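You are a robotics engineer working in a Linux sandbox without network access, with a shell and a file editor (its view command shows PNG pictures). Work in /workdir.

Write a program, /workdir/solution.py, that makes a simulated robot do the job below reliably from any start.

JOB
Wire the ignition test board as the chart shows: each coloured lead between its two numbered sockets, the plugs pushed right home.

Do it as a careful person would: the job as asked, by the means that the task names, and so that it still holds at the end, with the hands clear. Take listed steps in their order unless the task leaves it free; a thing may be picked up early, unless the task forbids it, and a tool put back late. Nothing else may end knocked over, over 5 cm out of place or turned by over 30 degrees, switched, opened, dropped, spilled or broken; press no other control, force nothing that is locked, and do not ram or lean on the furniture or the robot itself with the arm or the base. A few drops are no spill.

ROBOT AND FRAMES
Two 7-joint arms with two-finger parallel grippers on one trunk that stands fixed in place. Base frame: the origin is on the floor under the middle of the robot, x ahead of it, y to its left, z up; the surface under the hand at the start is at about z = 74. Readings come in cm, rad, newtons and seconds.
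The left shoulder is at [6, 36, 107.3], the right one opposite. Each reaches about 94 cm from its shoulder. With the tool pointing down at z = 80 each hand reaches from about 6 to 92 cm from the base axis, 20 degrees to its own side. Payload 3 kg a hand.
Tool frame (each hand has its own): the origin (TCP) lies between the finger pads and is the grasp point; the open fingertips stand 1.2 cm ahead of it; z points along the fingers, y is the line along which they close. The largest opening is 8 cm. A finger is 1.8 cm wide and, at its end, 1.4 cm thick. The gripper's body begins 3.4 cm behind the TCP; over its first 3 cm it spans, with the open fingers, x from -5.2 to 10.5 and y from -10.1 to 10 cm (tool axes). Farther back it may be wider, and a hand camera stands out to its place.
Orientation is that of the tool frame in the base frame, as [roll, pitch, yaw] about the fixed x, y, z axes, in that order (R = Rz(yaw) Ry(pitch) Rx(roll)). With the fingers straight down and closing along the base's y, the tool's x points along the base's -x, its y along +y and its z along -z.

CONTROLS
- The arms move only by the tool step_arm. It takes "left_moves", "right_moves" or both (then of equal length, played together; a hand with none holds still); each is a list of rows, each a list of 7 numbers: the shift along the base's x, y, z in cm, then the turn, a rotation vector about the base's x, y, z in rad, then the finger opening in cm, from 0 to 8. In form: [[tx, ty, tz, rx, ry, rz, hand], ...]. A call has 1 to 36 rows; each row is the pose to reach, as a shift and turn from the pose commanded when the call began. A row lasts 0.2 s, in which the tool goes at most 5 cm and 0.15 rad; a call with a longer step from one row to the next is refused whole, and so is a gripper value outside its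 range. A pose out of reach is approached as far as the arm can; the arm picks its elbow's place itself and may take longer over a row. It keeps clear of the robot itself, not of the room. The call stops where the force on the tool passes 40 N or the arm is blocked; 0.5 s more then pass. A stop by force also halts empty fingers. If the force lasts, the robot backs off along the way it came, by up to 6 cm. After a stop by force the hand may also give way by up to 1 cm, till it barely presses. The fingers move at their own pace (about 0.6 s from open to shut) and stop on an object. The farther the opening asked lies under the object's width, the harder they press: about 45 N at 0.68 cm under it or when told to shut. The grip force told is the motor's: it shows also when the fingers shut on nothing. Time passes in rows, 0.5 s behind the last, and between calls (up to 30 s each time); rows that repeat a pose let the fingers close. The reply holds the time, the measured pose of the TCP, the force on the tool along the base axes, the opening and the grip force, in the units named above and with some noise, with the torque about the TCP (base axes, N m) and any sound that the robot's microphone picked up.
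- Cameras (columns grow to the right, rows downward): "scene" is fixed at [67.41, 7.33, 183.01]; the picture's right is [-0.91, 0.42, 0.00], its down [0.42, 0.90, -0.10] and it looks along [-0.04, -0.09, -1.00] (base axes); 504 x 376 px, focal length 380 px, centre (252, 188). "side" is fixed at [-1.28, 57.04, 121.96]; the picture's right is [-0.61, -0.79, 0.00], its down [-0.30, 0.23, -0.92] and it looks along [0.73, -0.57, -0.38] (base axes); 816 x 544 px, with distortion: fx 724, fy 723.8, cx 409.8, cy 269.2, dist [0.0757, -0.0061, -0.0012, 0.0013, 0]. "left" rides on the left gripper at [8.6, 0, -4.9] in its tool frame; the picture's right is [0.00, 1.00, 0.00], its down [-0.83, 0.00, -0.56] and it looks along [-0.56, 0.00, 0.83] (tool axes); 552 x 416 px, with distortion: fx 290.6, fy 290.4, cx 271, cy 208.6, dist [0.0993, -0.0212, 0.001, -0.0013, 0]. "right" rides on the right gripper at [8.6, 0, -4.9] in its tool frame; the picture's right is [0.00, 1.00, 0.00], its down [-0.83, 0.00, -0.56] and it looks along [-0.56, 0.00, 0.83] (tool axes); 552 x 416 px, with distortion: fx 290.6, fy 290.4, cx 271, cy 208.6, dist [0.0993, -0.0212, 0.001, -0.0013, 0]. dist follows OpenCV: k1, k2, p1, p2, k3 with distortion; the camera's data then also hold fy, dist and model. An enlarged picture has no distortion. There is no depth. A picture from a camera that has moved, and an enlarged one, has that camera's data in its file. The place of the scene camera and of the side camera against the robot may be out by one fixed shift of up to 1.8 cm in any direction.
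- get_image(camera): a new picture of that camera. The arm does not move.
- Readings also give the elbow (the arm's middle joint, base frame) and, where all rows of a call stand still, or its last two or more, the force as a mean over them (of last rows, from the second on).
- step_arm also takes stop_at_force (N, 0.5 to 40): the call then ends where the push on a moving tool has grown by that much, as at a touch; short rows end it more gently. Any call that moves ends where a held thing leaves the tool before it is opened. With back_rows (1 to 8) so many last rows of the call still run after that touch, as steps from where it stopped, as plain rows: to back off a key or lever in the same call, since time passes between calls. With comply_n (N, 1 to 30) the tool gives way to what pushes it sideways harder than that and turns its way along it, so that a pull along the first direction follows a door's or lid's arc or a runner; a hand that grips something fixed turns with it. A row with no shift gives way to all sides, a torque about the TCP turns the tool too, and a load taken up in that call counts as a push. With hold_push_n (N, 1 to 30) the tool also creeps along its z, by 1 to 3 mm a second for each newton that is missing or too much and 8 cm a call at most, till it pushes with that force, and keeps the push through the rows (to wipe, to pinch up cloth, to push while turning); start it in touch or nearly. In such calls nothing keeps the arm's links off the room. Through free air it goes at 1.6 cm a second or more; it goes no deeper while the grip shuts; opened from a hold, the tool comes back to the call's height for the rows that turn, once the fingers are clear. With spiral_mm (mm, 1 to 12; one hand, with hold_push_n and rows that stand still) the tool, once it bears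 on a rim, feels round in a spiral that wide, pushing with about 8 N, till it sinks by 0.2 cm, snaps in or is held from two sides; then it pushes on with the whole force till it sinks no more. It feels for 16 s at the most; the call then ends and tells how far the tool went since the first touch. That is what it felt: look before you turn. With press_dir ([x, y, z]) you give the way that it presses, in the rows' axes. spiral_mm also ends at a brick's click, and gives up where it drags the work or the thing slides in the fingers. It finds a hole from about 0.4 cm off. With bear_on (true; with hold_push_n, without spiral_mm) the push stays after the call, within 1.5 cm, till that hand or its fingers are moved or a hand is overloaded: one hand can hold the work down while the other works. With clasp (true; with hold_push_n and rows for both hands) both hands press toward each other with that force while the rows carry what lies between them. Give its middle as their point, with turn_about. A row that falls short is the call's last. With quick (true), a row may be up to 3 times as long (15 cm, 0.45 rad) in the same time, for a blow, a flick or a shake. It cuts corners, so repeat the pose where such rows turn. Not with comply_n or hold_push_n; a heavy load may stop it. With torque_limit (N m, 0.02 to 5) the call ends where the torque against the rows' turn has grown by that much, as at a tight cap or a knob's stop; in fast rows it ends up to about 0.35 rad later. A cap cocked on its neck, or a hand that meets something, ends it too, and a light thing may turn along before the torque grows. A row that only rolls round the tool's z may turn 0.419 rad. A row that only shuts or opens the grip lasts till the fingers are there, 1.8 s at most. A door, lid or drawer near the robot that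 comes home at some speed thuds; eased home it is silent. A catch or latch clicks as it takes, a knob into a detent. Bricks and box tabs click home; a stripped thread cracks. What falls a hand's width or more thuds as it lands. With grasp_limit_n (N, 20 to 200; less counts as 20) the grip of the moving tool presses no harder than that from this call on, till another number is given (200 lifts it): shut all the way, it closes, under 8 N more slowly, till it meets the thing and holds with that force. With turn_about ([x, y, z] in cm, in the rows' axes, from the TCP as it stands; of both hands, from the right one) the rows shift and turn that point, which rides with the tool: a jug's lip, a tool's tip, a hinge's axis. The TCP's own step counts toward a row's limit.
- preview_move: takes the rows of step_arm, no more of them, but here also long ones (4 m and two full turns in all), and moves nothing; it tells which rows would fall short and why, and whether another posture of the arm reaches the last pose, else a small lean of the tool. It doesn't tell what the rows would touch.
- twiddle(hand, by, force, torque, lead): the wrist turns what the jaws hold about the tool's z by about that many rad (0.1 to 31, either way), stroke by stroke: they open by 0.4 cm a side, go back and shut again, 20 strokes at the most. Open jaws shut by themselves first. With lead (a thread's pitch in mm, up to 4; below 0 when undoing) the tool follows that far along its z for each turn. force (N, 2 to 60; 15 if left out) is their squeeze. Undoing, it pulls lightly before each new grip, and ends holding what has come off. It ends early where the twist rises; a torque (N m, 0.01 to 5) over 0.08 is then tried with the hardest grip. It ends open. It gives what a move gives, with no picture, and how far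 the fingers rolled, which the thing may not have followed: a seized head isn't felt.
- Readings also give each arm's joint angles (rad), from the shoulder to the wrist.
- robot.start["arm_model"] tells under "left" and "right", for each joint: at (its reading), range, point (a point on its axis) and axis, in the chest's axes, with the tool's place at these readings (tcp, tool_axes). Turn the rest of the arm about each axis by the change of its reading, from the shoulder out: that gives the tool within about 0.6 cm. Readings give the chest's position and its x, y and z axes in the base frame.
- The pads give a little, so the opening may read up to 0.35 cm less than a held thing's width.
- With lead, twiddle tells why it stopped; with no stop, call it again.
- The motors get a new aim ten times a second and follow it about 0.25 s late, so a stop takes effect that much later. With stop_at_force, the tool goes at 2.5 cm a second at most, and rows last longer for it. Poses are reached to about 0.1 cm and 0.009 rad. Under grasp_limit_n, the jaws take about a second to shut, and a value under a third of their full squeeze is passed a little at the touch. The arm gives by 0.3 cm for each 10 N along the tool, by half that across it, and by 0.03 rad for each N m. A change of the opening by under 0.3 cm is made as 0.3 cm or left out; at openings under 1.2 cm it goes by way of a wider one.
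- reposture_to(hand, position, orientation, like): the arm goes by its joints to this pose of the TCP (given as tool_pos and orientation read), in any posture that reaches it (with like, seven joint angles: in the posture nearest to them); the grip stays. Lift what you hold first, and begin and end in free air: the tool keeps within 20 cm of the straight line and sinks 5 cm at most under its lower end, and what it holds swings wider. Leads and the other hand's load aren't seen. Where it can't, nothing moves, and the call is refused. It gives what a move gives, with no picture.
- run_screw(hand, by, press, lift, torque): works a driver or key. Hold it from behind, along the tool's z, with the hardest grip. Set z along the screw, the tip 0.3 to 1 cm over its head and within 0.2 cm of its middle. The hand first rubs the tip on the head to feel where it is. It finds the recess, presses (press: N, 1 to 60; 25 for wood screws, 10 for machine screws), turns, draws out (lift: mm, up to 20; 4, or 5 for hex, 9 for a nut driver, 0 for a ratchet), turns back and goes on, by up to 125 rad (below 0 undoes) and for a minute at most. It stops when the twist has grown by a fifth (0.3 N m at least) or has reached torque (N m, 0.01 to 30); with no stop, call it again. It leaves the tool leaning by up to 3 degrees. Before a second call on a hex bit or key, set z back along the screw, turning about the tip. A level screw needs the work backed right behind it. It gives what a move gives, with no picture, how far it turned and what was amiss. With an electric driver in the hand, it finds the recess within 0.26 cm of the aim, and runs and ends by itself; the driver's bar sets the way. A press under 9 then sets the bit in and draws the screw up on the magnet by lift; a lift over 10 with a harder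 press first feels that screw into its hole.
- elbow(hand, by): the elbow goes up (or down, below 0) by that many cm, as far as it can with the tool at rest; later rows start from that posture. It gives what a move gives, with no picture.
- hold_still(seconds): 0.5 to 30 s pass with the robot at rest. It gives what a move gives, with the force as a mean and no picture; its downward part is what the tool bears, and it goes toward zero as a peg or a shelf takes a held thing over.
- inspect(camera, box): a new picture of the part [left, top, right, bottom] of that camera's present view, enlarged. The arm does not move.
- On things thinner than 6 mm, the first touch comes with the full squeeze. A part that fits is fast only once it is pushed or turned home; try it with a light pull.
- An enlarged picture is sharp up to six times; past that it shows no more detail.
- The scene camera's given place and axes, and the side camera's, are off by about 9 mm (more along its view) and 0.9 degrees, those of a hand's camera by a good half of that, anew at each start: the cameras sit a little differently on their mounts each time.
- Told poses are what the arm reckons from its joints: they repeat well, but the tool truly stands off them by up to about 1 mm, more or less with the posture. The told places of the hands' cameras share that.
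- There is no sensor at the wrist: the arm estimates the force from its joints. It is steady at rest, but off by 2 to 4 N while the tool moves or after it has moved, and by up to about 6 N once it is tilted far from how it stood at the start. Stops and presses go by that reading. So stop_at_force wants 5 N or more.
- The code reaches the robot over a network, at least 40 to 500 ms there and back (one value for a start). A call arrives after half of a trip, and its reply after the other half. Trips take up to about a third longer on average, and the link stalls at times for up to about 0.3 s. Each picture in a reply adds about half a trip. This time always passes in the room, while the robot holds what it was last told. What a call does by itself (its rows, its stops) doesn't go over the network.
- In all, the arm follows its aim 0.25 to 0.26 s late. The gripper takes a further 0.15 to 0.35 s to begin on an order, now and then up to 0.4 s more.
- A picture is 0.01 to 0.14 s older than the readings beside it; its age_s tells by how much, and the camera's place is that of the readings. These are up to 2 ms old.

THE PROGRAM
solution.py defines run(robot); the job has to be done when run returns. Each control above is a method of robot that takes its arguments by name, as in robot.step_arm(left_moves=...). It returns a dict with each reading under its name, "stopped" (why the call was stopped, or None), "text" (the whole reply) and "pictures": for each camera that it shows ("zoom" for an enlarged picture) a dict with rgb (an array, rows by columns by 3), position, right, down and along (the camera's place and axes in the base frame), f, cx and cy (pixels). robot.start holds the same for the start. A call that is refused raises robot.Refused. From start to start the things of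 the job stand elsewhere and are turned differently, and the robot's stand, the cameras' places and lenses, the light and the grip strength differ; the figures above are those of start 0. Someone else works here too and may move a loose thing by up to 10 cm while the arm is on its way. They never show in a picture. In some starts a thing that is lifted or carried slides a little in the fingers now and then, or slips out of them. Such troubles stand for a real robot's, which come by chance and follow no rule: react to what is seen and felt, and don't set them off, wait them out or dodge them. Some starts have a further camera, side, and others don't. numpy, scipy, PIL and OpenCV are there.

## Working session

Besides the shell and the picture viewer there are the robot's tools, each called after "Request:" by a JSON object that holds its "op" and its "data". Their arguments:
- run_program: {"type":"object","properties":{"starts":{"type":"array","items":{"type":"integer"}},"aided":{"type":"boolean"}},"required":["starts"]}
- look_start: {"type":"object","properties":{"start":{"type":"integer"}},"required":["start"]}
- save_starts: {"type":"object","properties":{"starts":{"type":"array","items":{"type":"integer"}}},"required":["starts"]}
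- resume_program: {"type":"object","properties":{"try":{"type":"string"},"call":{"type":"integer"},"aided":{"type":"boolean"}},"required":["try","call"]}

Start 0 reads:
t: 0.0
left_tool_pos: [51.68, 23.6, 100.19]
left_orientation: [-3.142, 0.0, 3.141]
left_contact_force: [0.0, 0.0, 0.0]
left_wrist_torque: [0.0, 0.0, 0.0]
left_width: 8.01
left_grasp_force: 0.1
left_joint angles: [0.178, -0.131, 0.086, 2.412, 0.014, 0.86, 0.255]
left_elbow: [9.78, 34.62, 139.68]
right_tool_pos: [56.25, -29.98, 104.88]
right_orientation: [3.142, 0.0, -3.142]
right_contact_force: [0.0, 0.0, 0.0]
right_wrist_torque: [0.0, 0.0, 0.0]
right_width: 8.01
right_grasp_force: 0.0
right_joint angles: [0.065, -0.099, 0.054, 2.244, 0.007, 0.995, 0.113]
right_elbow: [11.01, -35.19, 139.59]
chest position: [-0.0, -0.01, 107.3]
chest axes: [[1.0, 0.0, 0.0], [0.0, 1.0, 0.0], [0.0, 0.0, 1.0]]
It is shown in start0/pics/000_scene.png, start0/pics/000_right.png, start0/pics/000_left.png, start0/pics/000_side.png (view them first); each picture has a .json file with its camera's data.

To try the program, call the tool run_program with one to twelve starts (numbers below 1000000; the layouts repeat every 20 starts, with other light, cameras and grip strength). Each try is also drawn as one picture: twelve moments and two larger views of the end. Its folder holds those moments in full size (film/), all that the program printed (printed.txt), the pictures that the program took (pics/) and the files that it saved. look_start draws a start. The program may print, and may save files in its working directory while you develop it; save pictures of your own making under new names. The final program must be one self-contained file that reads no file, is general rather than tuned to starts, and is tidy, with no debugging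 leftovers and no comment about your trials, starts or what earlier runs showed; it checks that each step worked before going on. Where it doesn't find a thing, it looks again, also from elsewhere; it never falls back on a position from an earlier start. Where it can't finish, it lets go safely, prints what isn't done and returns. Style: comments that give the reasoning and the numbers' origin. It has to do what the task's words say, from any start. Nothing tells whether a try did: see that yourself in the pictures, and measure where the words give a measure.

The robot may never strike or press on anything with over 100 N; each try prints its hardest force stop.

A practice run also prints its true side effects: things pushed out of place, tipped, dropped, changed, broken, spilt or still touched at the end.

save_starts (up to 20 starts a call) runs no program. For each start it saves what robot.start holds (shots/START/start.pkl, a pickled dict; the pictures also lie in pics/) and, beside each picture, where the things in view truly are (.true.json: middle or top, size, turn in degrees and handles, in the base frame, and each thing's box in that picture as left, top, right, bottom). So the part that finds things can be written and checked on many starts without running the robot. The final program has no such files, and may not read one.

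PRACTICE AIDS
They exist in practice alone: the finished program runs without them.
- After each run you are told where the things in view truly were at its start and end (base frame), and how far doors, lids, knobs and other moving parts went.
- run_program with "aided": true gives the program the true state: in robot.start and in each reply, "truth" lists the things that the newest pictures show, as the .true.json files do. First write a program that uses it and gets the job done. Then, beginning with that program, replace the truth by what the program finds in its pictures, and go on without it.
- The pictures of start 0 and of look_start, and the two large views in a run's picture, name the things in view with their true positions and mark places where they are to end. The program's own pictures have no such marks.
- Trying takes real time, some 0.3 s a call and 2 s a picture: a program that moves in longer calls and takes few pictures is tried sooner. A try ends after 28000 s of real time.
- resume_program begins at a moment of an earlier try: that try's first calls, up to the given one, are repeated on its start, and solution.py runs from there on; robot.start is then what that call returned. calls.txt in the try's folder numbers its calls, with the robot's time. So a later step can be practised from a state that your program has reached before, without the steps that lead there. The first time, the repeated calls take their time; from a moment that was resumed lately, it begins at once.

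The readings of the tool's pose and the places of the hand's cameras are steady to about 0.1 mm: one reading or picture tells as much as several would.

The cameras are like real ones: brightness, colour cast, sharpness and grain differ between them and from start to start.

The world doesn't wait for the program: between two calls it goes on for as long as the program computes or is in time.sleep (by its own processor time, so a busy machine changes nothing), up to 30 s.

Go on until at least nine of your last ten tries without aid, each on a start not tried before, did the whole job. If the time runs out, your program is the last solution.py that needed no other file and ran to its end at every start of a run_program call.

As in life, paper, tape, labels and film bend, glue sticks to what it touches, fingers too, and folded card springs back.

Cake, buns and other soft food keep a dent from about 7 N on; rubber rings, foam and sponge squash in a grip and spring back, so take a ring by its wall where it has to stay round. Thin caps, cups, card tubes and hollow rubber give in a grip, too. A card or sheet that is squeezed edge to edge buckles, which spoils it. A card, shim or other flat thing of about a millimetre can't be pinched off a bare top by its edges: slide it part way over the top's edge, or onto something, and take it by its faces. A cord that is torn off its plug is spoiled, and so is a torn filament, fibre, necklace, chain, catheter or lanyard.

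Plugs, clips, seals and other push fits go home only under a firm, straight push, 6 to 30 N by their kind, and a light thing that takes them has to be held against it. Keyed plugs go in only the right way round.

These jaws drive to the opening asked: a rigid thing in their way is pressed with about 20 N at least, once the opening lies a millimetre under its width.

```bash
cd /workdir; ls -laR . | head -50; cat start0/pics/*.json; nproc; free -g; python3 -V
```

```text
.:
total 16
drwxr-xr-x  4 agent agent 4096 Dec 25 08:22 .
drwxr-xr-x 22 root  root  4096 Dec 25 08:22 ..
drwxr-xr-x  2 agent agent 4096 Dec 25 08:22 pics
drwxr-xr-x  3 agent agent 4096 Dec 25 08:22 start0

./pics:
total 8
drwxr-xr-x 2 agent agent 4096 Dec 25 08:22 .
drwxr-xr-x 4 agent agent 4096 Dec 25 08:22 ..

./start0:
total 12
drwxr-xr-x 3 agent agent 4096 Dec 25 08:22 .
drwxr-xr-x 4 agent agent 4096 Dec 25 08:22 ..
drwxr-xr-x 2 agent agent 4096 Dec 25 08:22 pics

./start0/pics:
total 1516
drwxr-xr-x 2 agent agent   4096 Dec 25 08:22 .
drwxr-xr-x 3 agent agent   4096 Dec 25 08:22 ..
-rw-r--r-- 1 agent agent    271 Jan  1  1970 000_left.json
-rw-r--r-- 1 agent agent 286075 Jan  1  1970 000_left.png
-rw-r--r-- 1 agent agent    270 Jan  1  1970 000_right.json
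-rw-r--r-- 1 agent agent 359715 Jan  1  1970 000_right.png
-rw-r--r-- 1 agent agent    195 Jan  1  1970 000_scene.json
-rw-r--r-- 1 agent agent 316019 Jan  1  1970 000_scene.png
-rw-r--r-- 1 agent agent    276 Jan  1  1970 000_side.json
-rw-r--r-- 1 agent agent 559481 Jan  1  1970 000_side.png
{"position": [43.05, 23.5, 105.13], "right": [-0.0008, 1.0, 0.0017], "down": [0.8273, -0.0003, 0.5618], "along": [0.5618, 0.0019, -0.8273], "f": 290.6, "cx": 271.0, "cy": 208.6, "fy": 290.4, "dist": [0.0993, -0.0212, 0.001, -0.0013, 0], "model": "radial", "age_s": 0.026}{"position": [47.68, -29.97, 109.84], "right": [-0.001, 1.0, 0.0018], "down": [0.827, -0.0002, 0.5622], "along": [0.5622, 0.0021, -0.827], "f": 290.6, "cx": 271.0, "cy": 208.6, "fy": 290.4, "dist": [0.0993, -0.0212, 0.001, -0.0013, 0], "model": "radial", "age_s": 0.027}{"position": [67.41, 7.33, 183.01], "right": [-0.9067, 0.4218, 0.0], "down": [0.4199, 0.9025, -0.0961], "along": [-0.0405, -0.0871, -0.9954], "f": 379.8, "cx": 252.0, "cy": 188.0, "age_s": 0.078}{"position": [-1.28, 57.04, 121.96], "right": [-0.6112, -0.7915, 0.0], "down": [-0.3015, 0.2328, -0.9246], "along": [0.7318, -0.5651, -0.3809], "f": 724.0, "cx": 409.8, "cy": 269.2, "fy": 723.8, "dist": [0.0757, -0.0061, -0.0012, 0.0013, 0], "model": "radial", "age_s": 0.077}2
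               total        used        free      shared  buff/cache   available
Mem:               3           0           3           0           0           3
Swap:              0           0           0
Python 3.13.15
```

View /workdir/start0/pics/000_scene.png

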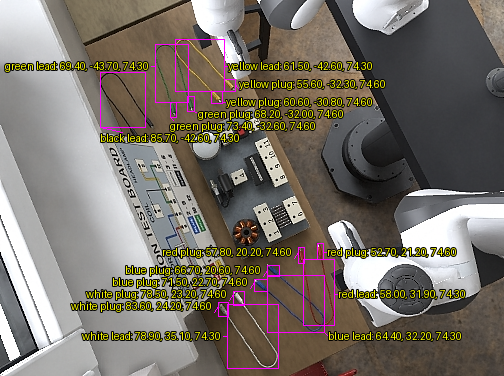

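View /workdir/start0/pics/000_right.png

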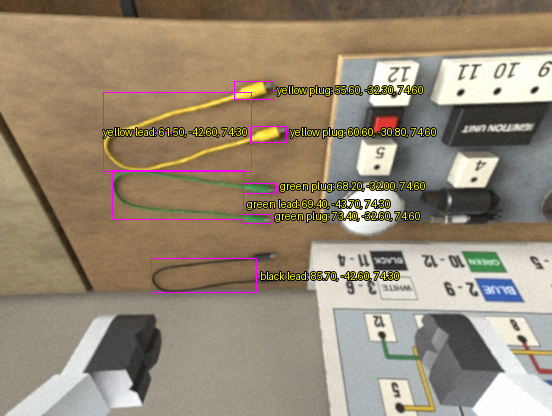

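View /workdir/start0/pics/000_left.png

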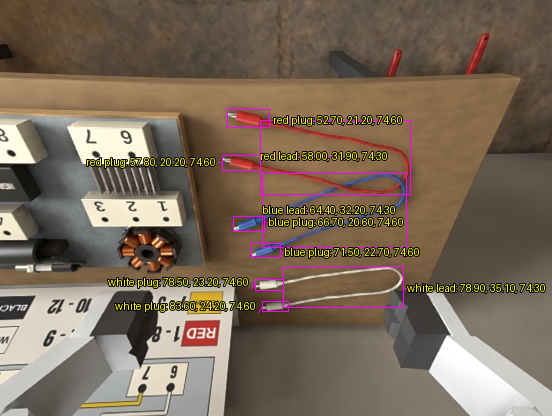

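View /workdir/start0/pics/000_side.png

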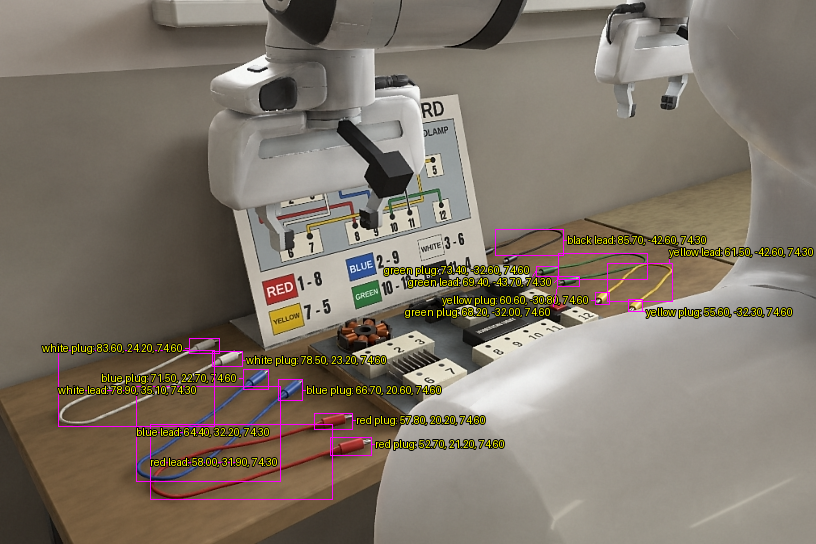

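Request:
{"op": "save_starts", "data": {"starts": [0,1,2,3,4,5,6,7,8,9,10,11,12,13,14,15,16,17,18,19]}}

```text
shots/0: start.pkl, pics/000_scene.true.json, pics/000_right.true.json, pics/000_left.true.json, pics/000_side.true.json
shots/1: start.pkl, pics/000_scene.true.json, pics/000_right.true.json, pics/000_left.true.json, pics/000_side.true.json
shots/2: start.pkl, pics/000_scene.true.json, pics/000_right.true.json, pics/000_left.true.json, pics/000_side.true.json
shots/3: start.pkl, pics/000_scene.true.json, pics/000_right.true.json, pics/000_left.true.json, pics/000_side.true.json
shots/4: start.pkl, pics/000_scene.true.json, pics/000_right.true.json, pics/000_left.true.json, pics/000_side.true.json
shots/5: start.pkl, pics/000_scene.true.json, pics/000_right.true.json, pics/000_left.true.json, pics/000_side.true.json
shots/6: start.pkl, pics/000_scene.true.json, pics/000_right.true.json, pics/000_left.true.json, pics/000_side.true.json
shots/7: start.pkl, pics/000_scene.true.json, pics/000_right.true.json, pics/000_left.true.json, pics/000_side.true.json
shots/8: start.pkl, pics/000_scene.true.json, pics/000_right.true.json, pics/000_left.true.json, pics/000_side.true.json
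shots/9: start.pkl, pics/000_scene.true.json, pics/000_right.true.json, pics/000_left.true.json, pics/000_side.true.json
shots/10: start.pkl, pics/000_scene.true.json, pics/000_right.true.json, pics/000_left.true.json, pics/000_side.true.json
shots/11: start.pkl, pics/000_scene.true.json, pics/000_right.true.json, pics/000_left.true.json, pics/000_side.true.json
shots/12: start.pkl, pics/000_scene.true.json, pics/000_right.true.json, pics/000_left.true.json, pics/000_side.true.json
shots/13: start.pkl, pics/000_scene.true.json, pics/000_right.true.json, pics/000_left.true.json, pics/000_side.true.json
shots/14: start.pkl, pics/000_scene.true.json, pics/000_right.true.json, pics/000_left.true.json, pics/000_side.true.json
shots/15: start.pkl, pics/000_scene.true.json, pics/000_right.true.json, pics/000_left.true.json, pics/000_side.true.json
shots/16: start.pkl, pics/000_scene.true.json, pics/000_right.true.json, pics/000_left.true.json, pics/000_side.true.json
shots/17: start.pkl, pics/000_scene.true.json, pics/000_right.true.json, pics/000_left.true.json, pics/000_side.true.json
shots/18: start.pkl, pics/000_scene.true.json, pics/000_right.true.json, pics/000_left.true.json, pics/000_side.true.json
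shots/19: start.pkl, pics/000_scene.true.json, pics/000_right.true.json, pics/000_left.true.json, pics/000_side.true.json
```

```bash
cd /workdir; ls shots/0 shots/0/pics; python3 -c "
import pickle,pprint
d=pickle.load(open('shots/0/start.pkl','rb'))
for k,v in d.items():
    if k=='pictures':
        for c,p in v.items():
            print(c,{a:(b if a!='rgb' else b.shape) for a,b in p.items()})
    else: print(k,v)
"; cat shots/0/pics/000_scene.true.json; echo; cat shots/0/pics/000_left.true.json; pip list 2>/dev/null
```

```text
shots/0:
pics
start.pkl

shots/0/pics:
000_left.json
000_left.png
000_left.true.json
000_right.json
000_right.png
000_right.true.json
000_scene.json
000_scene.png
000_scene.true.json
000_side.json
000_side.png
000_side.true.json
stopped None
text t: 0.0
left_tool_pos: [51.68, 23.6, 100.19]
left_orientation: [-3.142, 0.0, 3.141]
left_contact_force: [0.0, 0.0, 0.0]
left_wrist_torque: [0.0, 0.0, 0.0]
left_width: 8.01
left_grasp_force: 0.1
left_joint angles: [0.178, -0.131, 0.086, 2.412, 0.014, 0.86, 0.255]
left_elbow: [9.78, 34.62, 139.68]
right_tool_pos: [56.25, -29.98, 104.88]
right_orientation: [3.142, 0.0, -3.142]
right_contact_force: [0.0, 0.0, 0.0]
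right_wrist_torque: [0.0, 0.0, 0.0]
right_width: 8.01
right_grasp_force: 0.0
right_joint angles: [0.065, -0.099, 0.054, 2.244, 0.007, 0.995, 0.113]
right_elbow: [11.01, -35.19, 139.59]
chest position: [-0.0, -0.01, 107.3]
chest axes: [[1.0, 0.0, 0.0], [0.0, 1.0, 0.0], [0.0, 0.0, 1.0]]
t 0.0
left_tool_pos [51.68, 23.6, 100.19]
left_orientation [-3.142, 0.0, 3.141]
left_contact_force [0.0, 0.0, 0.0]
left_wrist_torque [0.0, 0.0, 0.0]
left_width 8.01
left_grasp_force 0.1
left_joint angles [0.178, -0.131, 0.086, 2.412, 0.014, 0.86, 0.255]
left_elbow [9.78, 34.62, 139.68]
right_tool_pos [56.25, -29.98, 104.88]
right_orientation [3.142, 0.0, -3.142]
right_contact_force [0.0, 0.0, 0.0]
right_wrist_torque [0.0, 0.0, 0.0]
right_width 8.01
right_grasp_force 0.0
right_joint angles [0.065, -0.099, 0.054, 2.244, 0.007, 0.995, 0.113]
right_elbow [11.01, -35.19, 139.59]
chest position [-0.0, -0.01, 107.3]
chest axes [[1.0, 0.0, 0.0], [0.0, 1.0, 0.0], [0.0, 0.0, 1.0]]
scene {'position': array([ 67.41,   7.33, 183.01]), 'right': array([-0.9067,  0.4218,  0.    ]), 'down': array([ 0.4199,  0.9025, -0.0961]), 'along': array([-0.0405, -0.0871, -0.9954]), 'f': 379.8, 'cx': 252.0, 'cy': 188.0, 'age_s': 0.078, 'rgb': (376, 504, 3)}
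right {'position': array([ 47.68, -29.97, 109.84]), 'right': array([-0.001 ,  1.    ,  0.0018]), 'down': array([ 8.270e-01, -2.000e-04,  5.622e-01]), 'along': array([ 0.5622,  0.0021, -0.827 ]), 'f': 290.6, 'cx': 271.0, 'cy': 208.6, 'fy': 290.4, 'dist': array([ 0.0993, -0.0212,  0.001 , -0.0013,  0.    ]), 'model': 'radial', 'age_s': 0.027, 'rgb': (416, 552, 3)}
left {'position': array([ 43.05,  23.5 , 105.13]), 'right': array([-8.0e-04,  1.0e+00,  1.7e-03]), 'down': array([ 8.273e-01, -3.000e-04,  5.618e-01]), 'along': array([ 0.5618,  0.0019, -0.8273]), 'f': 290.6, 'cx': 271.0, 'cy': 208.6, 'fy': 290.4, 'dist': array([ 0.0993, -0.0212,  0.001 , -0.0013,  0.    ]), 'model': 'radial', 'age_s': 0.026, 'rgb': (416, 552, 3)}
side {'position': array([ -1.28,  57.04, 121.96]), 'right': array([-0.6112, -0.7915,  0.    ]), 'down': array([-0.3015,  0.2328, -0.9246]), 'along': array([ 0.7318, -0.5651, -0.3809]), 'f': 724.0, 'cx': 409.8, 'cy': 269.2, 'fy': 723.8, 'dist': array([ 0.0757, -0.0061, -0.0012,  0.0013,  0.    ]), 'model': 'radial', 'age_s': 0.077, 'rgb': (544, 816, 3)}
arm_model {'left': {'at': [0.17855, -0.13125, 0.0857, 2.41274, 0.01484, 0.85975, 0.25395], 'range': [[-2.86234, 2.86234], [-1.72788, 1.72788], [-2.86234, 2.86234], [0.10472, 3.03687], [-2.86234, 2.86234], [-0.57596, 3.12414], [-3.64774, 2.07694]], 'point': [[6.0, 36.0, 0.0], [6.0, 36.0, 0.0], [1.93, 36.73, 31.33], [9.83, 34.59, 32.4], [43.16, 25.81, 13.59], [43.16, 25.81, 13.59], [51.68, 23.6, 2.88]], 'axis': [[0.0, 0.0, -1.0], [0.1776, 0.9841, 0.0], [0.1288, -0.0232, -0.9914], [0.2605, 0.9654, 0.0112], [-0.7333, 0.1903, 0.6528], [0.2512, 0.9679, 0.0], [0.0003, 0.0, 1.0]], 'slides': [False, False, False, False, False, False, False], 'tcp': [51.68, 23.6, -7.12], 'tool_axes': [[-1.0, -0.0001, 0.0003], [-0.0001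, 1.0, 0.0], [-0.0003, 0.0, -1.0]]}, 'right': {'at': [0.0637, -0.09879, 0.05445, 2.24502, 0.00646, 0.99519, 0.11414], 'range': [[-2.86234, 2.86234], [-1.72788, 1.72788], [-2.86234, 2.86234], [0.10472, 3.03687], [-2.86234, 2.86234], [-0.57596, 3.12414], [-3.64774, 2.07694]], 'point': [[6.0, -36.0, 0.0], [6.0, -36.0, 0.0], [2.89, -36.2, 31.45], [11.04, -35.23, 32.26], [47.5, -30.98, 18.28], [47.5, -30.98, 18.28], [56.24, -29.98, 7.58]], 'axis': [[0.0, 0.0, 1.0], [-0.0637, 0.998, 0.0], [-0.0985, -0.0063, 0.9951], [-0.1177, 0.993, -0.0054], [0.8334, 0.0958, -0.5443], [-0.1142, 0.9935, 0.0], [0.0002, 0.0, -1.0]], 'slides': [False, False, False, False, False, False, False], 'tcp': [56.24, -29.98, -2.42], 'tool_axes': [[-1.0, -0.0003, -0.0002], [-0.0003, 1.0, 0.0], [0.0002, 0.0, -1.0]]}}
{"time_s": 0.0, "things": [{"name": "red lead", "centre": [58.0, 31.9, 74.3], "corners": [[61.7, 38.5, 74.3], [57.9, 39.3, 74.2], [53.2, 23.3, 74.6], [58.3, 22.2, 74.6]], "top_z": 74.6, "box": [303, 259, 334, 325]}, {"name": "red plug", "centre": [52.7, 21.2, 74.6], "size": [1.2, 1.2, 4.5], "yaw": 167.0, "tilt": 90, "foot_top_z": [74.0, 75.2], "box": [317, 243, 323, 259]}, {"name": "red plug", "centre": [57.8, 20.2, 74.6], "size": [1.2, 1.2, 4.5], "yaw": 167.0, "tilt": 90, "foot_top_z": [73.9, 75.3], "box": [298, 247, 304, 263]}, {"name": "blue lead", "centre": [64.4, 32.2, 74.3], "corners": [[70.6, 24.7, 74.6], [63.5, 40.0, 74.4], [59.7, 37.9, 74.5], [65.9, 22.5, 74.6]], "top_z": 74.6, "box": [267, 275, 324, 332]}, {"name": "blue plug", "centre": [66.7, 20.6, 74.6], "size": [1.2, 1.2, 4.5], "yaw": 24.0, "tilt": 90, "foot_top_z": [74.0, 75.2], "box": [267, 265, 279, 276]}, {"name": "blue plug", "centre": [71.5, 22.7, 74.6], "size": [1.2, 1.2, 4.5], "yaw": 25.0, "tilt": 90, "foot_top_z": [74.0,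 75.2], "box": [254, 279, 267, 291]}, {"name": "white lead", "centre": [78.9, 35.1, 74.3], "corners": [[83.2, 26.3, 74.6], [79.4, 43.0, 74.2], [75.7, 42.3, 74.2], [78.1, 25.3, 74.6]], "top_z": 74.6, "box": [227, 304, 278, 368]}, {"name": "white plug", "centre": [78.5, 23.2, 74.6], "size": [1.2, 1.2, 4.5], "yaw": -170.0, "tilt": 90, "foot_top_z": [74.0, 75.2], "box": [233, 291, 244, 305]}, {"name": "white plug", "centre": [83.6, 24.2, 74.6], "size": [1.2, 1.2, 4.5], "yaw": 11.0, "tilt": 90, "foot_top_z": [74.0, 75.2], "box": [218, 302, 228, 316]}, {"name": "yellow lead", "centre": [61.5, -42.6, 74.3], "corners": [[65.4, -49.2, 74.2], [61.2, -32.8, 74.6], [56.3, -34.3, 74.6], [62.0, -50.6, 74.2]], "top_z": 74.6, "box": [175, 39, 224, 91]}, {"name": "yellow plug", "centre": [55.6, -32.3, 74.6], "size": [1.2, 1.2, 4.5], "yaw": -163.0, "tilt": 90, "foot_top_z": [74.0, 75.2], "box": [224, 79, 235, 91]}, {"name": "yellow plug", "centre": [60.6, -30.8, 74.6], "size": [1.2, 1.2, 4.5], "yaw": 17.0, "tilt": 90, "foot_top_z": [74.0, 75.2], "box": [211, 91, 222, 103]}, {"name": "green lead", "centre": [69.4, -43.7, 74.3], "corners": [[73.1, -34.7, 74.6], [68.0, -34.1, 74.6], [66.9, -51.0, 74.2], [70.5, -51.1, 74.2]], "top_z": 74.6, "box": [155, 44, 188, 102]}, {"name": "green plug", "centre": [68.2, -32.0, 74.6], "size": [1.2, 1.2, 4.5], "yaw": 173.0, "tilt": 90, "foot_top_z": [74.0, 75.2], "box": [187, 96, 194, 111]}, {"name": "green plug", "centre": [73.4, -32.6, 74.6], "size": [1.2, 1.2, 4.5], "yaw": -7.0, "tilt": 90, "foot_top_z": [74.0, 75.2], "box": [170, 102, 176, 117]}, {"name": "black lead", "centre": [85.7, -42.6, 74.3], "corners": [[89.0, -49.3, 74.2], [86.6, -32.9, 74.6], [81.5, -33.9, 74.6], [85.2, -50.0, 74.2]], "top_z": 74.6, "box": [100, 72, 145, 127]}]}
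{"time_s": 0.0, "things": [{"name": "red lead", "centre": [58.0, 31.9, 74.3], "corners": [[61.7, 38.5, 74.3], [57.9, 39.3, 74.2], [53.2, 23.3, 74.6], [58.3, 22.2, 74.6]], "top_z": 74.6, "box": [260, 120, 410, 194]}, {"name": "red plug", "centre": [52.7, 21.2, 74.6], "size": [1.2, 1.2, 4.5], "yaw": 167.0, "tilt": 90, "foot_top_z": [74.0, 75.2], "box": [227, 109, 269, 127]}, {"name": "red plug", "centre": [57.8, 20.2, 74.6], "size": [1.2, 1.2, 4.5], "yaw": 167.0, "tilt": 90, "foot_top_z": [73.9, 75.3], "box": [222, 155, 260, 170]}, {"name": "blue lead", "centre": [64.4, 32.2, 74.3], "corners": [[70.6, 24.7, 74.6], [63.5, 40.0, 74.4], [59.7, 37.9, 74.5], [65.9, 22.5, 74.6]], "top_z": 74.6, "box": [262, 173, 406, 247]}, {"name": "blue plug", "centre": [66.7, 20.6, 74.6], "size": [1.2, 1.2, 4.5], "yaw": 24.0, "tilt": 90, "foot_top_z": [74.0, 75.2], "box": [233, 216, 264, 231]}, {"name": "blue plug", "centre": [71.5, 22.7, 74.6], "size": [1.2, 1.2, 4.5], "yaw": 25.0, "tilt": 90, "foot_top_z": [74.0, 75.2], "box": [251, 243, 280, 257]}, {"name": "white lead", "centre": [78.9, 35.1, 74.3], "corners": [[83.2, 26.3, 74.6], [79.4, 43.0, 74.2], [75.7, 42.3, 74.2], [78.1, 25.3, 74.6]], "top_z": 74.6, "box": [283, 266, 403, 307]}, {"name": "white plug", "centre": [78.5, 23.2, 74.6], "size": [1.2, 1.2, 4.5], "yaw": -170.0, "tilt": 90, "foot_top_z": [74.0, 75.2], "box": [255, 279, 283, 290]}, {"name": "white plug", "centre": [83.6, 24.2, 74.6], "size": [1.2, 1.2, 4.5], "yaw": 11.0, "tilt": 90, "foot_top_z": [74.0, 75.2], "box": [262, 301, 288, 311]}, {"name": "yellow lead", "centre": [61.5, -42.6, 74.3], "corners": [[65.4, -49.2, 74.2], [61.2, -32.8, 74.6], [56.3, -34.3, 74.6], [62.0, -50.6, 74.2]], "top_z": 74.6}, {"name": "yellow plug", "centre": [55.6, -32.3, 74.6], "size": [1.2, 1.2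, 4.5], "yaw": -163.0, "tilt": 90, "foot_top_z": [74.0, 75.2]}, {"name": "yellow plug", "centre": [60.6, -30.8, 74.6], "size": [1.2, 1.2, 4.5], "yaw": 17.0, "tilt": 90, "foot_top_z": [74.0, 75.2]}, {"name": "green lead", "centre": [69.4, -43.7, 74.3], "corners": [[73.1, -34.7, 74.6], [68.0, -34.1, 74.6], [66.9, -51.0, 74.2], [70.5, -51.1, 74.2]], "top_z": 74.6}, {"name": "green plug", "centre": [68.2, -32.0, 74.6], "size": [1.2, 1.2, 4.5], "yaw": 173.0, "tilt": 90, "foot_top_z": [74.0, 75.2]}, {"name": "green plug", "centre": [73.4, -32.6, 74.6], "size": [1.2, 1.2, 4.5], "yaw": -7.0, "tilt": 90, "foot_top_z": [74.0, 75.2]}, {"name": "black lead", "centre": [85.7, -42.6, 74.3], "corners": [[89.0, -49.3, 74.2], [86.6, -32.9, 74.6], [81.5, -33.9, 74.6], [85.2, -50.0, 74.2]], "top_z": 74.6}]}
```

```bash
cd /workdir; mkdir -p dev v; cat > dev/mont.py <<'E'
import pickle,sys,numpy as np,cv2
def mont(ims,cols,path,scale=1):
    h=max(i.shape[0] for i in ims); w=max(i.shape[1] for i in ims)
    rows=(len(ims)+cols-1)//cols
    M=np.zeros((rows*h,cols*w,3),np.uint8)
    for k,i in enumerate(ims):
        M[k//cols*h:k//cols*h+i.shape[0],k%cols*w:k%cols*w+i.shape[1]]=i
    if scale!=1: M=cv2.resize(M,None,fx=scale,fy=scale,interpolation=cv2.INTER_CUBIC if scale>1 else cv2.INTER_AREA)
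    cv2.imwrite(path,M[...,::-1])
if __name__=='__main__':
    D=[pickle.load(open(f'shots/{s}/start.pkl','rb')) for s in range(20)]
    for s,d in enumerate(D):
        print(s,list(d['pictures']),d['left_tool_pos'],d['right_tool_pos'],d['left_orientation'],d['chest position'],[ (p['rgb'].shape,p['f']) for p in d['pictures'].values()], d['pictures']['scene']['position'])
    for c in ['scene','left','right','side']:
        ims=[]
        for s,d in enumerate(D):
            if c in d['pictures']:
                im=d['pictures'][c]['rgb'].copy(); cv2.putText(im,str(s),(5,20),0,0.7,(255,255,0),2); ims.append(im)
        n=6 if c=='side' else 12
        for k in range(0,len(ims),n):
            mont(ims[k:k+n],2 if c=='side' else 4,f'v/m_{c}_{k}.png')
E
python3 dev/mont.py; python3 -c "import cv2,scipy,numpy;print(cv2.__version__,scipy.__version__,numpy.__version__)"; fc-list | head; find / -name "*.ttf" -o -name "*.otf" 2>/dev/null | head
```

```text
0 ['scene', 'right', 'left', 'side'] [51.68, 23.6, 100.19] [56.25, -29.98, 104.88] [-3.142, 0.0, 3.141] [-0.0, -0.01, 107.3] [((376, 504, 3), 379.8), ((416, 552, 3), 290.6), ((416, 552, 3), 290.6), ((544, 816, 3), 724.0)] [ 67.41   7.33 183.01]
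1 ['scene', 'right', 'left', 'side'] [52.21, 27.84, 102.44] [45.39, -17.21, 99.02] [3.141, 0.0, -3.142] [0.02, -0.02, 107.3] [((376, 504, 3), 464.1), ((416, 552, 3), 290.6), ((416, 552, 3), 290.6), ((544, 816, 3), 711.2)] [  1.22  11.41 175.93]
2 ['scene', 'right', 'left', 'side'] [53.69, 22.3, 106.07] [52.16, -23.89, 102.37] [-3.141, 0.0, 3.142] [0.0, -0.02, 107.28] [((376, 504, 3), 338.6), ((416, 552, 3), 290.6), ((416, 552, 3), 290.6), ((544, 816, 3), 724.0)] [ 62.35 -24.94 181.05]
3 ['scene', 'right', 'left', 'side'] [49.81, 12.53, 104.33] [55.55, -39.59, 108.82] [3.142, 0.0, 3.142] [-0.01, 0.0, 107.28] [((376, 504, 3), 460.5), ((416, 552, 3), 290.6), ((416, 552, 3), 290.6), ((544, 816, 3), 724.0)] [ 58.98 -10.29 183.12]
4 ['scene', 'right', 'left', 'side'] [59.25, 26.81, 107.69] [56.38, -25.25, 100.63] [-3.141, 0.002, 3.141] [0.01, -0.0, 107.31] [((376, 504, 3), 384.8), ((416, 552, 3), 290.6), ((416, 552, 3), 290.6), ((544, 816, 3), 724.0)] [ 80.08 -19.82 180.51]
5 ['scene', 'right', 'left', 'side'] [46.94, 32.29, 107.98] [40.81, -4.72, 105.21] [3.141, 0.0, -3.141] [0.01, 0.01, 107.3] [((376, 504, 3), 441.0), ((416, 552, 3), 290.6), ((416, 552, 3), 290.6), ((544, 816, 3), 675.6)] [ 66.99  -6.1  179.45]
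6 ['scene', 'right', 'left', 'side'] [55.98, 37.96, 103.7] [60.69, -15.48, 109.52] [3.14, -0.002, -3.14] [0.03, -0.01, 107.3] [((376, 504, 3), 379.2), ((416, 552, 3), 290.6), ((416, 552, 3), 290.6), ((544, 816, 3), 724.0)] [ 19.21   7.81 177.46]
7 ['scene', 'right', 'left', 'side'] [47.48, 27.12, 106.49] [47.16, -11.26, 105.12] [-3.141, 0.002, -3.141] [0.01, 0.01, 107.3] [((376, 504, 3), 516.5), ((416, 552, 3), 290.6), ((416, 552, 3), 290.6), ((544, 816, 3), 670.9)] [  2.41   3.4  178.49]
8 ['scene', 'right', 'left', 'side'] [50.85, 14.61, 100.38] [47.76, -32.04, 100.41] [3.142, 0.0, 3.141] [-0.01, -0.01, 107.29] [((376, 504, 3), 469.4), ((416, 552, 3), 290.6), ((416, 552, 3), 290.6), ((544, 816, 3), 644.1)] [ 3.2200e+00 -1.5000e-01  1.7836e+02]
9 ['scene', 'right', 'left', 'side'] [54.1, 25.68, 103.5] [54.05, -27.15, 100.34] [3.142, 0.0, 3.141] [-0.01, -0.0, 107.31] [((376, 504, 3), 516.5), ((416, 552, 3), 290.6), ((416, 552, 3), 290.6), ((544, 816, 3), 724.0)] [ 58.97  -2.53 218.55]
10 ['scene', 'right', 'left', 'side'] [47.88, 8.3, 105.07] [45.92, -23.51, 107.15] [3.141, 0.0, -3.14] [0.0, 0.0, 107.3] [((376, 504, 3), 452.4), ((416, 552, 3), 290.6), ((416, 552, 3), 290.6), ((544, 816, 3), 724.0)] [ 65.82 -11.7  181.53]
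11 ['scene', 'right', 'left', 'side'] [57.84, 22.86, 104.61] [51.13, -19.29, 106.83] [3.142, 0.0, 3.141] [-0.01, -0.0, 107.3] [((376, 504, 3), 374.7), ((416, 552, 3), 290.6), ((416, 552, 3), 290.6), ((544, 816, 3), 691.1)] [ 55.78 -11.31 180.7 ]
12 ['scene', 'right', 'left', 'side'] [52.69, 22.98, 101.53] [46.29, -25.59, 98.76] [-3.141, 0.0, 3.141] [-0.01, -0.0, 107.3] [((376, 504, 3), 453.1), ((416, 552, 3), 290.6), ((416, 552, 3), 290.6), ((544, 816, 3), 661.1)] [  3.66   9.55 175.56]
13 ['scene', 'right', 'left', 'side'] [53.54, 21.54, 99.33] [58.28, -29.92, 109.13] [-3.142, 0.002, -3.141] [-0.0, -0.01, 107.3] [((376, 504, 3), 457.7), ((416, 552, 3), 290.6), ((416, 552, 3), 290.6), ((544, 816, 3), 724.0)] [  5.83 -16.21 176.11]
14 ['scene', 'right', 'left', 'side'] [52.31, 37.04, 105.1] [51.0, -14.8, 104.76] [-3.142, 0.0, 3.142] [0.01, -0.01, 107.3] [((376, 504, 3), 438.5), ((416, 552, 3), 290.6), ((416, 552, 3), 290.6), ((544, 816, 3), 701.9)] [  4.23   8.14 175.87]
15 ['scene', 'right', 'left', 'side'] [47.66, 9.16, 106.28] [56.69, -35.67, 100.02] [-3.142, 0.0, -3.141] [-0.0, -0.0, 107.31] [((376, 504, 3), 496.6), ((416, 552, 3), 290.6), ((416, 552, 3), 290.6), ((544, 816, 3), 724.0)] [  6.68  -4.08 177.55]
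16 ['scene', 'right', 'left', 'side'] [43.95, 20.42, 102.91] [47.34, -10.73, 102.84] [-3.14, -0.002, 3.14] [-0.01, -0.01, 107.29] [((376, 504, 3), 456.6), ((416, 552, 3), 290.6), ((416, 552, 3), 290.6), ((544, 816, 3), 661.7)] [  6.9  -67.44 143.84]
17 ['scene', 'right', 'left', 'side'] [50.03, 22.13, 99.59] [47.9, -22.37, 106.63] [3.141, 0.0, -3.141] [-0.01, 0.01, 107.3] [((376, 504, 3), 227.9), ((416, 552, 3), 290.6), ((416, 552, 3), 290.6), ((544, 816, 3), 662.1)] [ -7.72  -1.03 147.6 ]
18 ['scene', 'right', 'left', 'side'] [61.73, 23.73, 103.58] [46.0, -24.09, 107.68] [-3.142, 0.0, 3.141] [-0.01, -0.0, 107.31] [((376, 504, 3), 325.9), ((416, 552, 3), 290.6), ((416, 552, 3), 290.6), ((544, 816, 3), 651.2)] [ 66.06 -28.41 179.42]
19 ['scene', 'right', 'left', 'side'] [51.35, 14.79, 104.54] [53.34, -34.82, 109.34] [-3.141, 0.0, -3.141] [0.0, -0.0, 107.28] [((376, 504, 3), 376.1), ((416, 552, 3), 290.6), ((416, 552, 3), 290.6), ((544, 816, 3), 724.0)] [ 59.44  -1.37 182.18]
4.12.0 1.16.1 2.3.5
```

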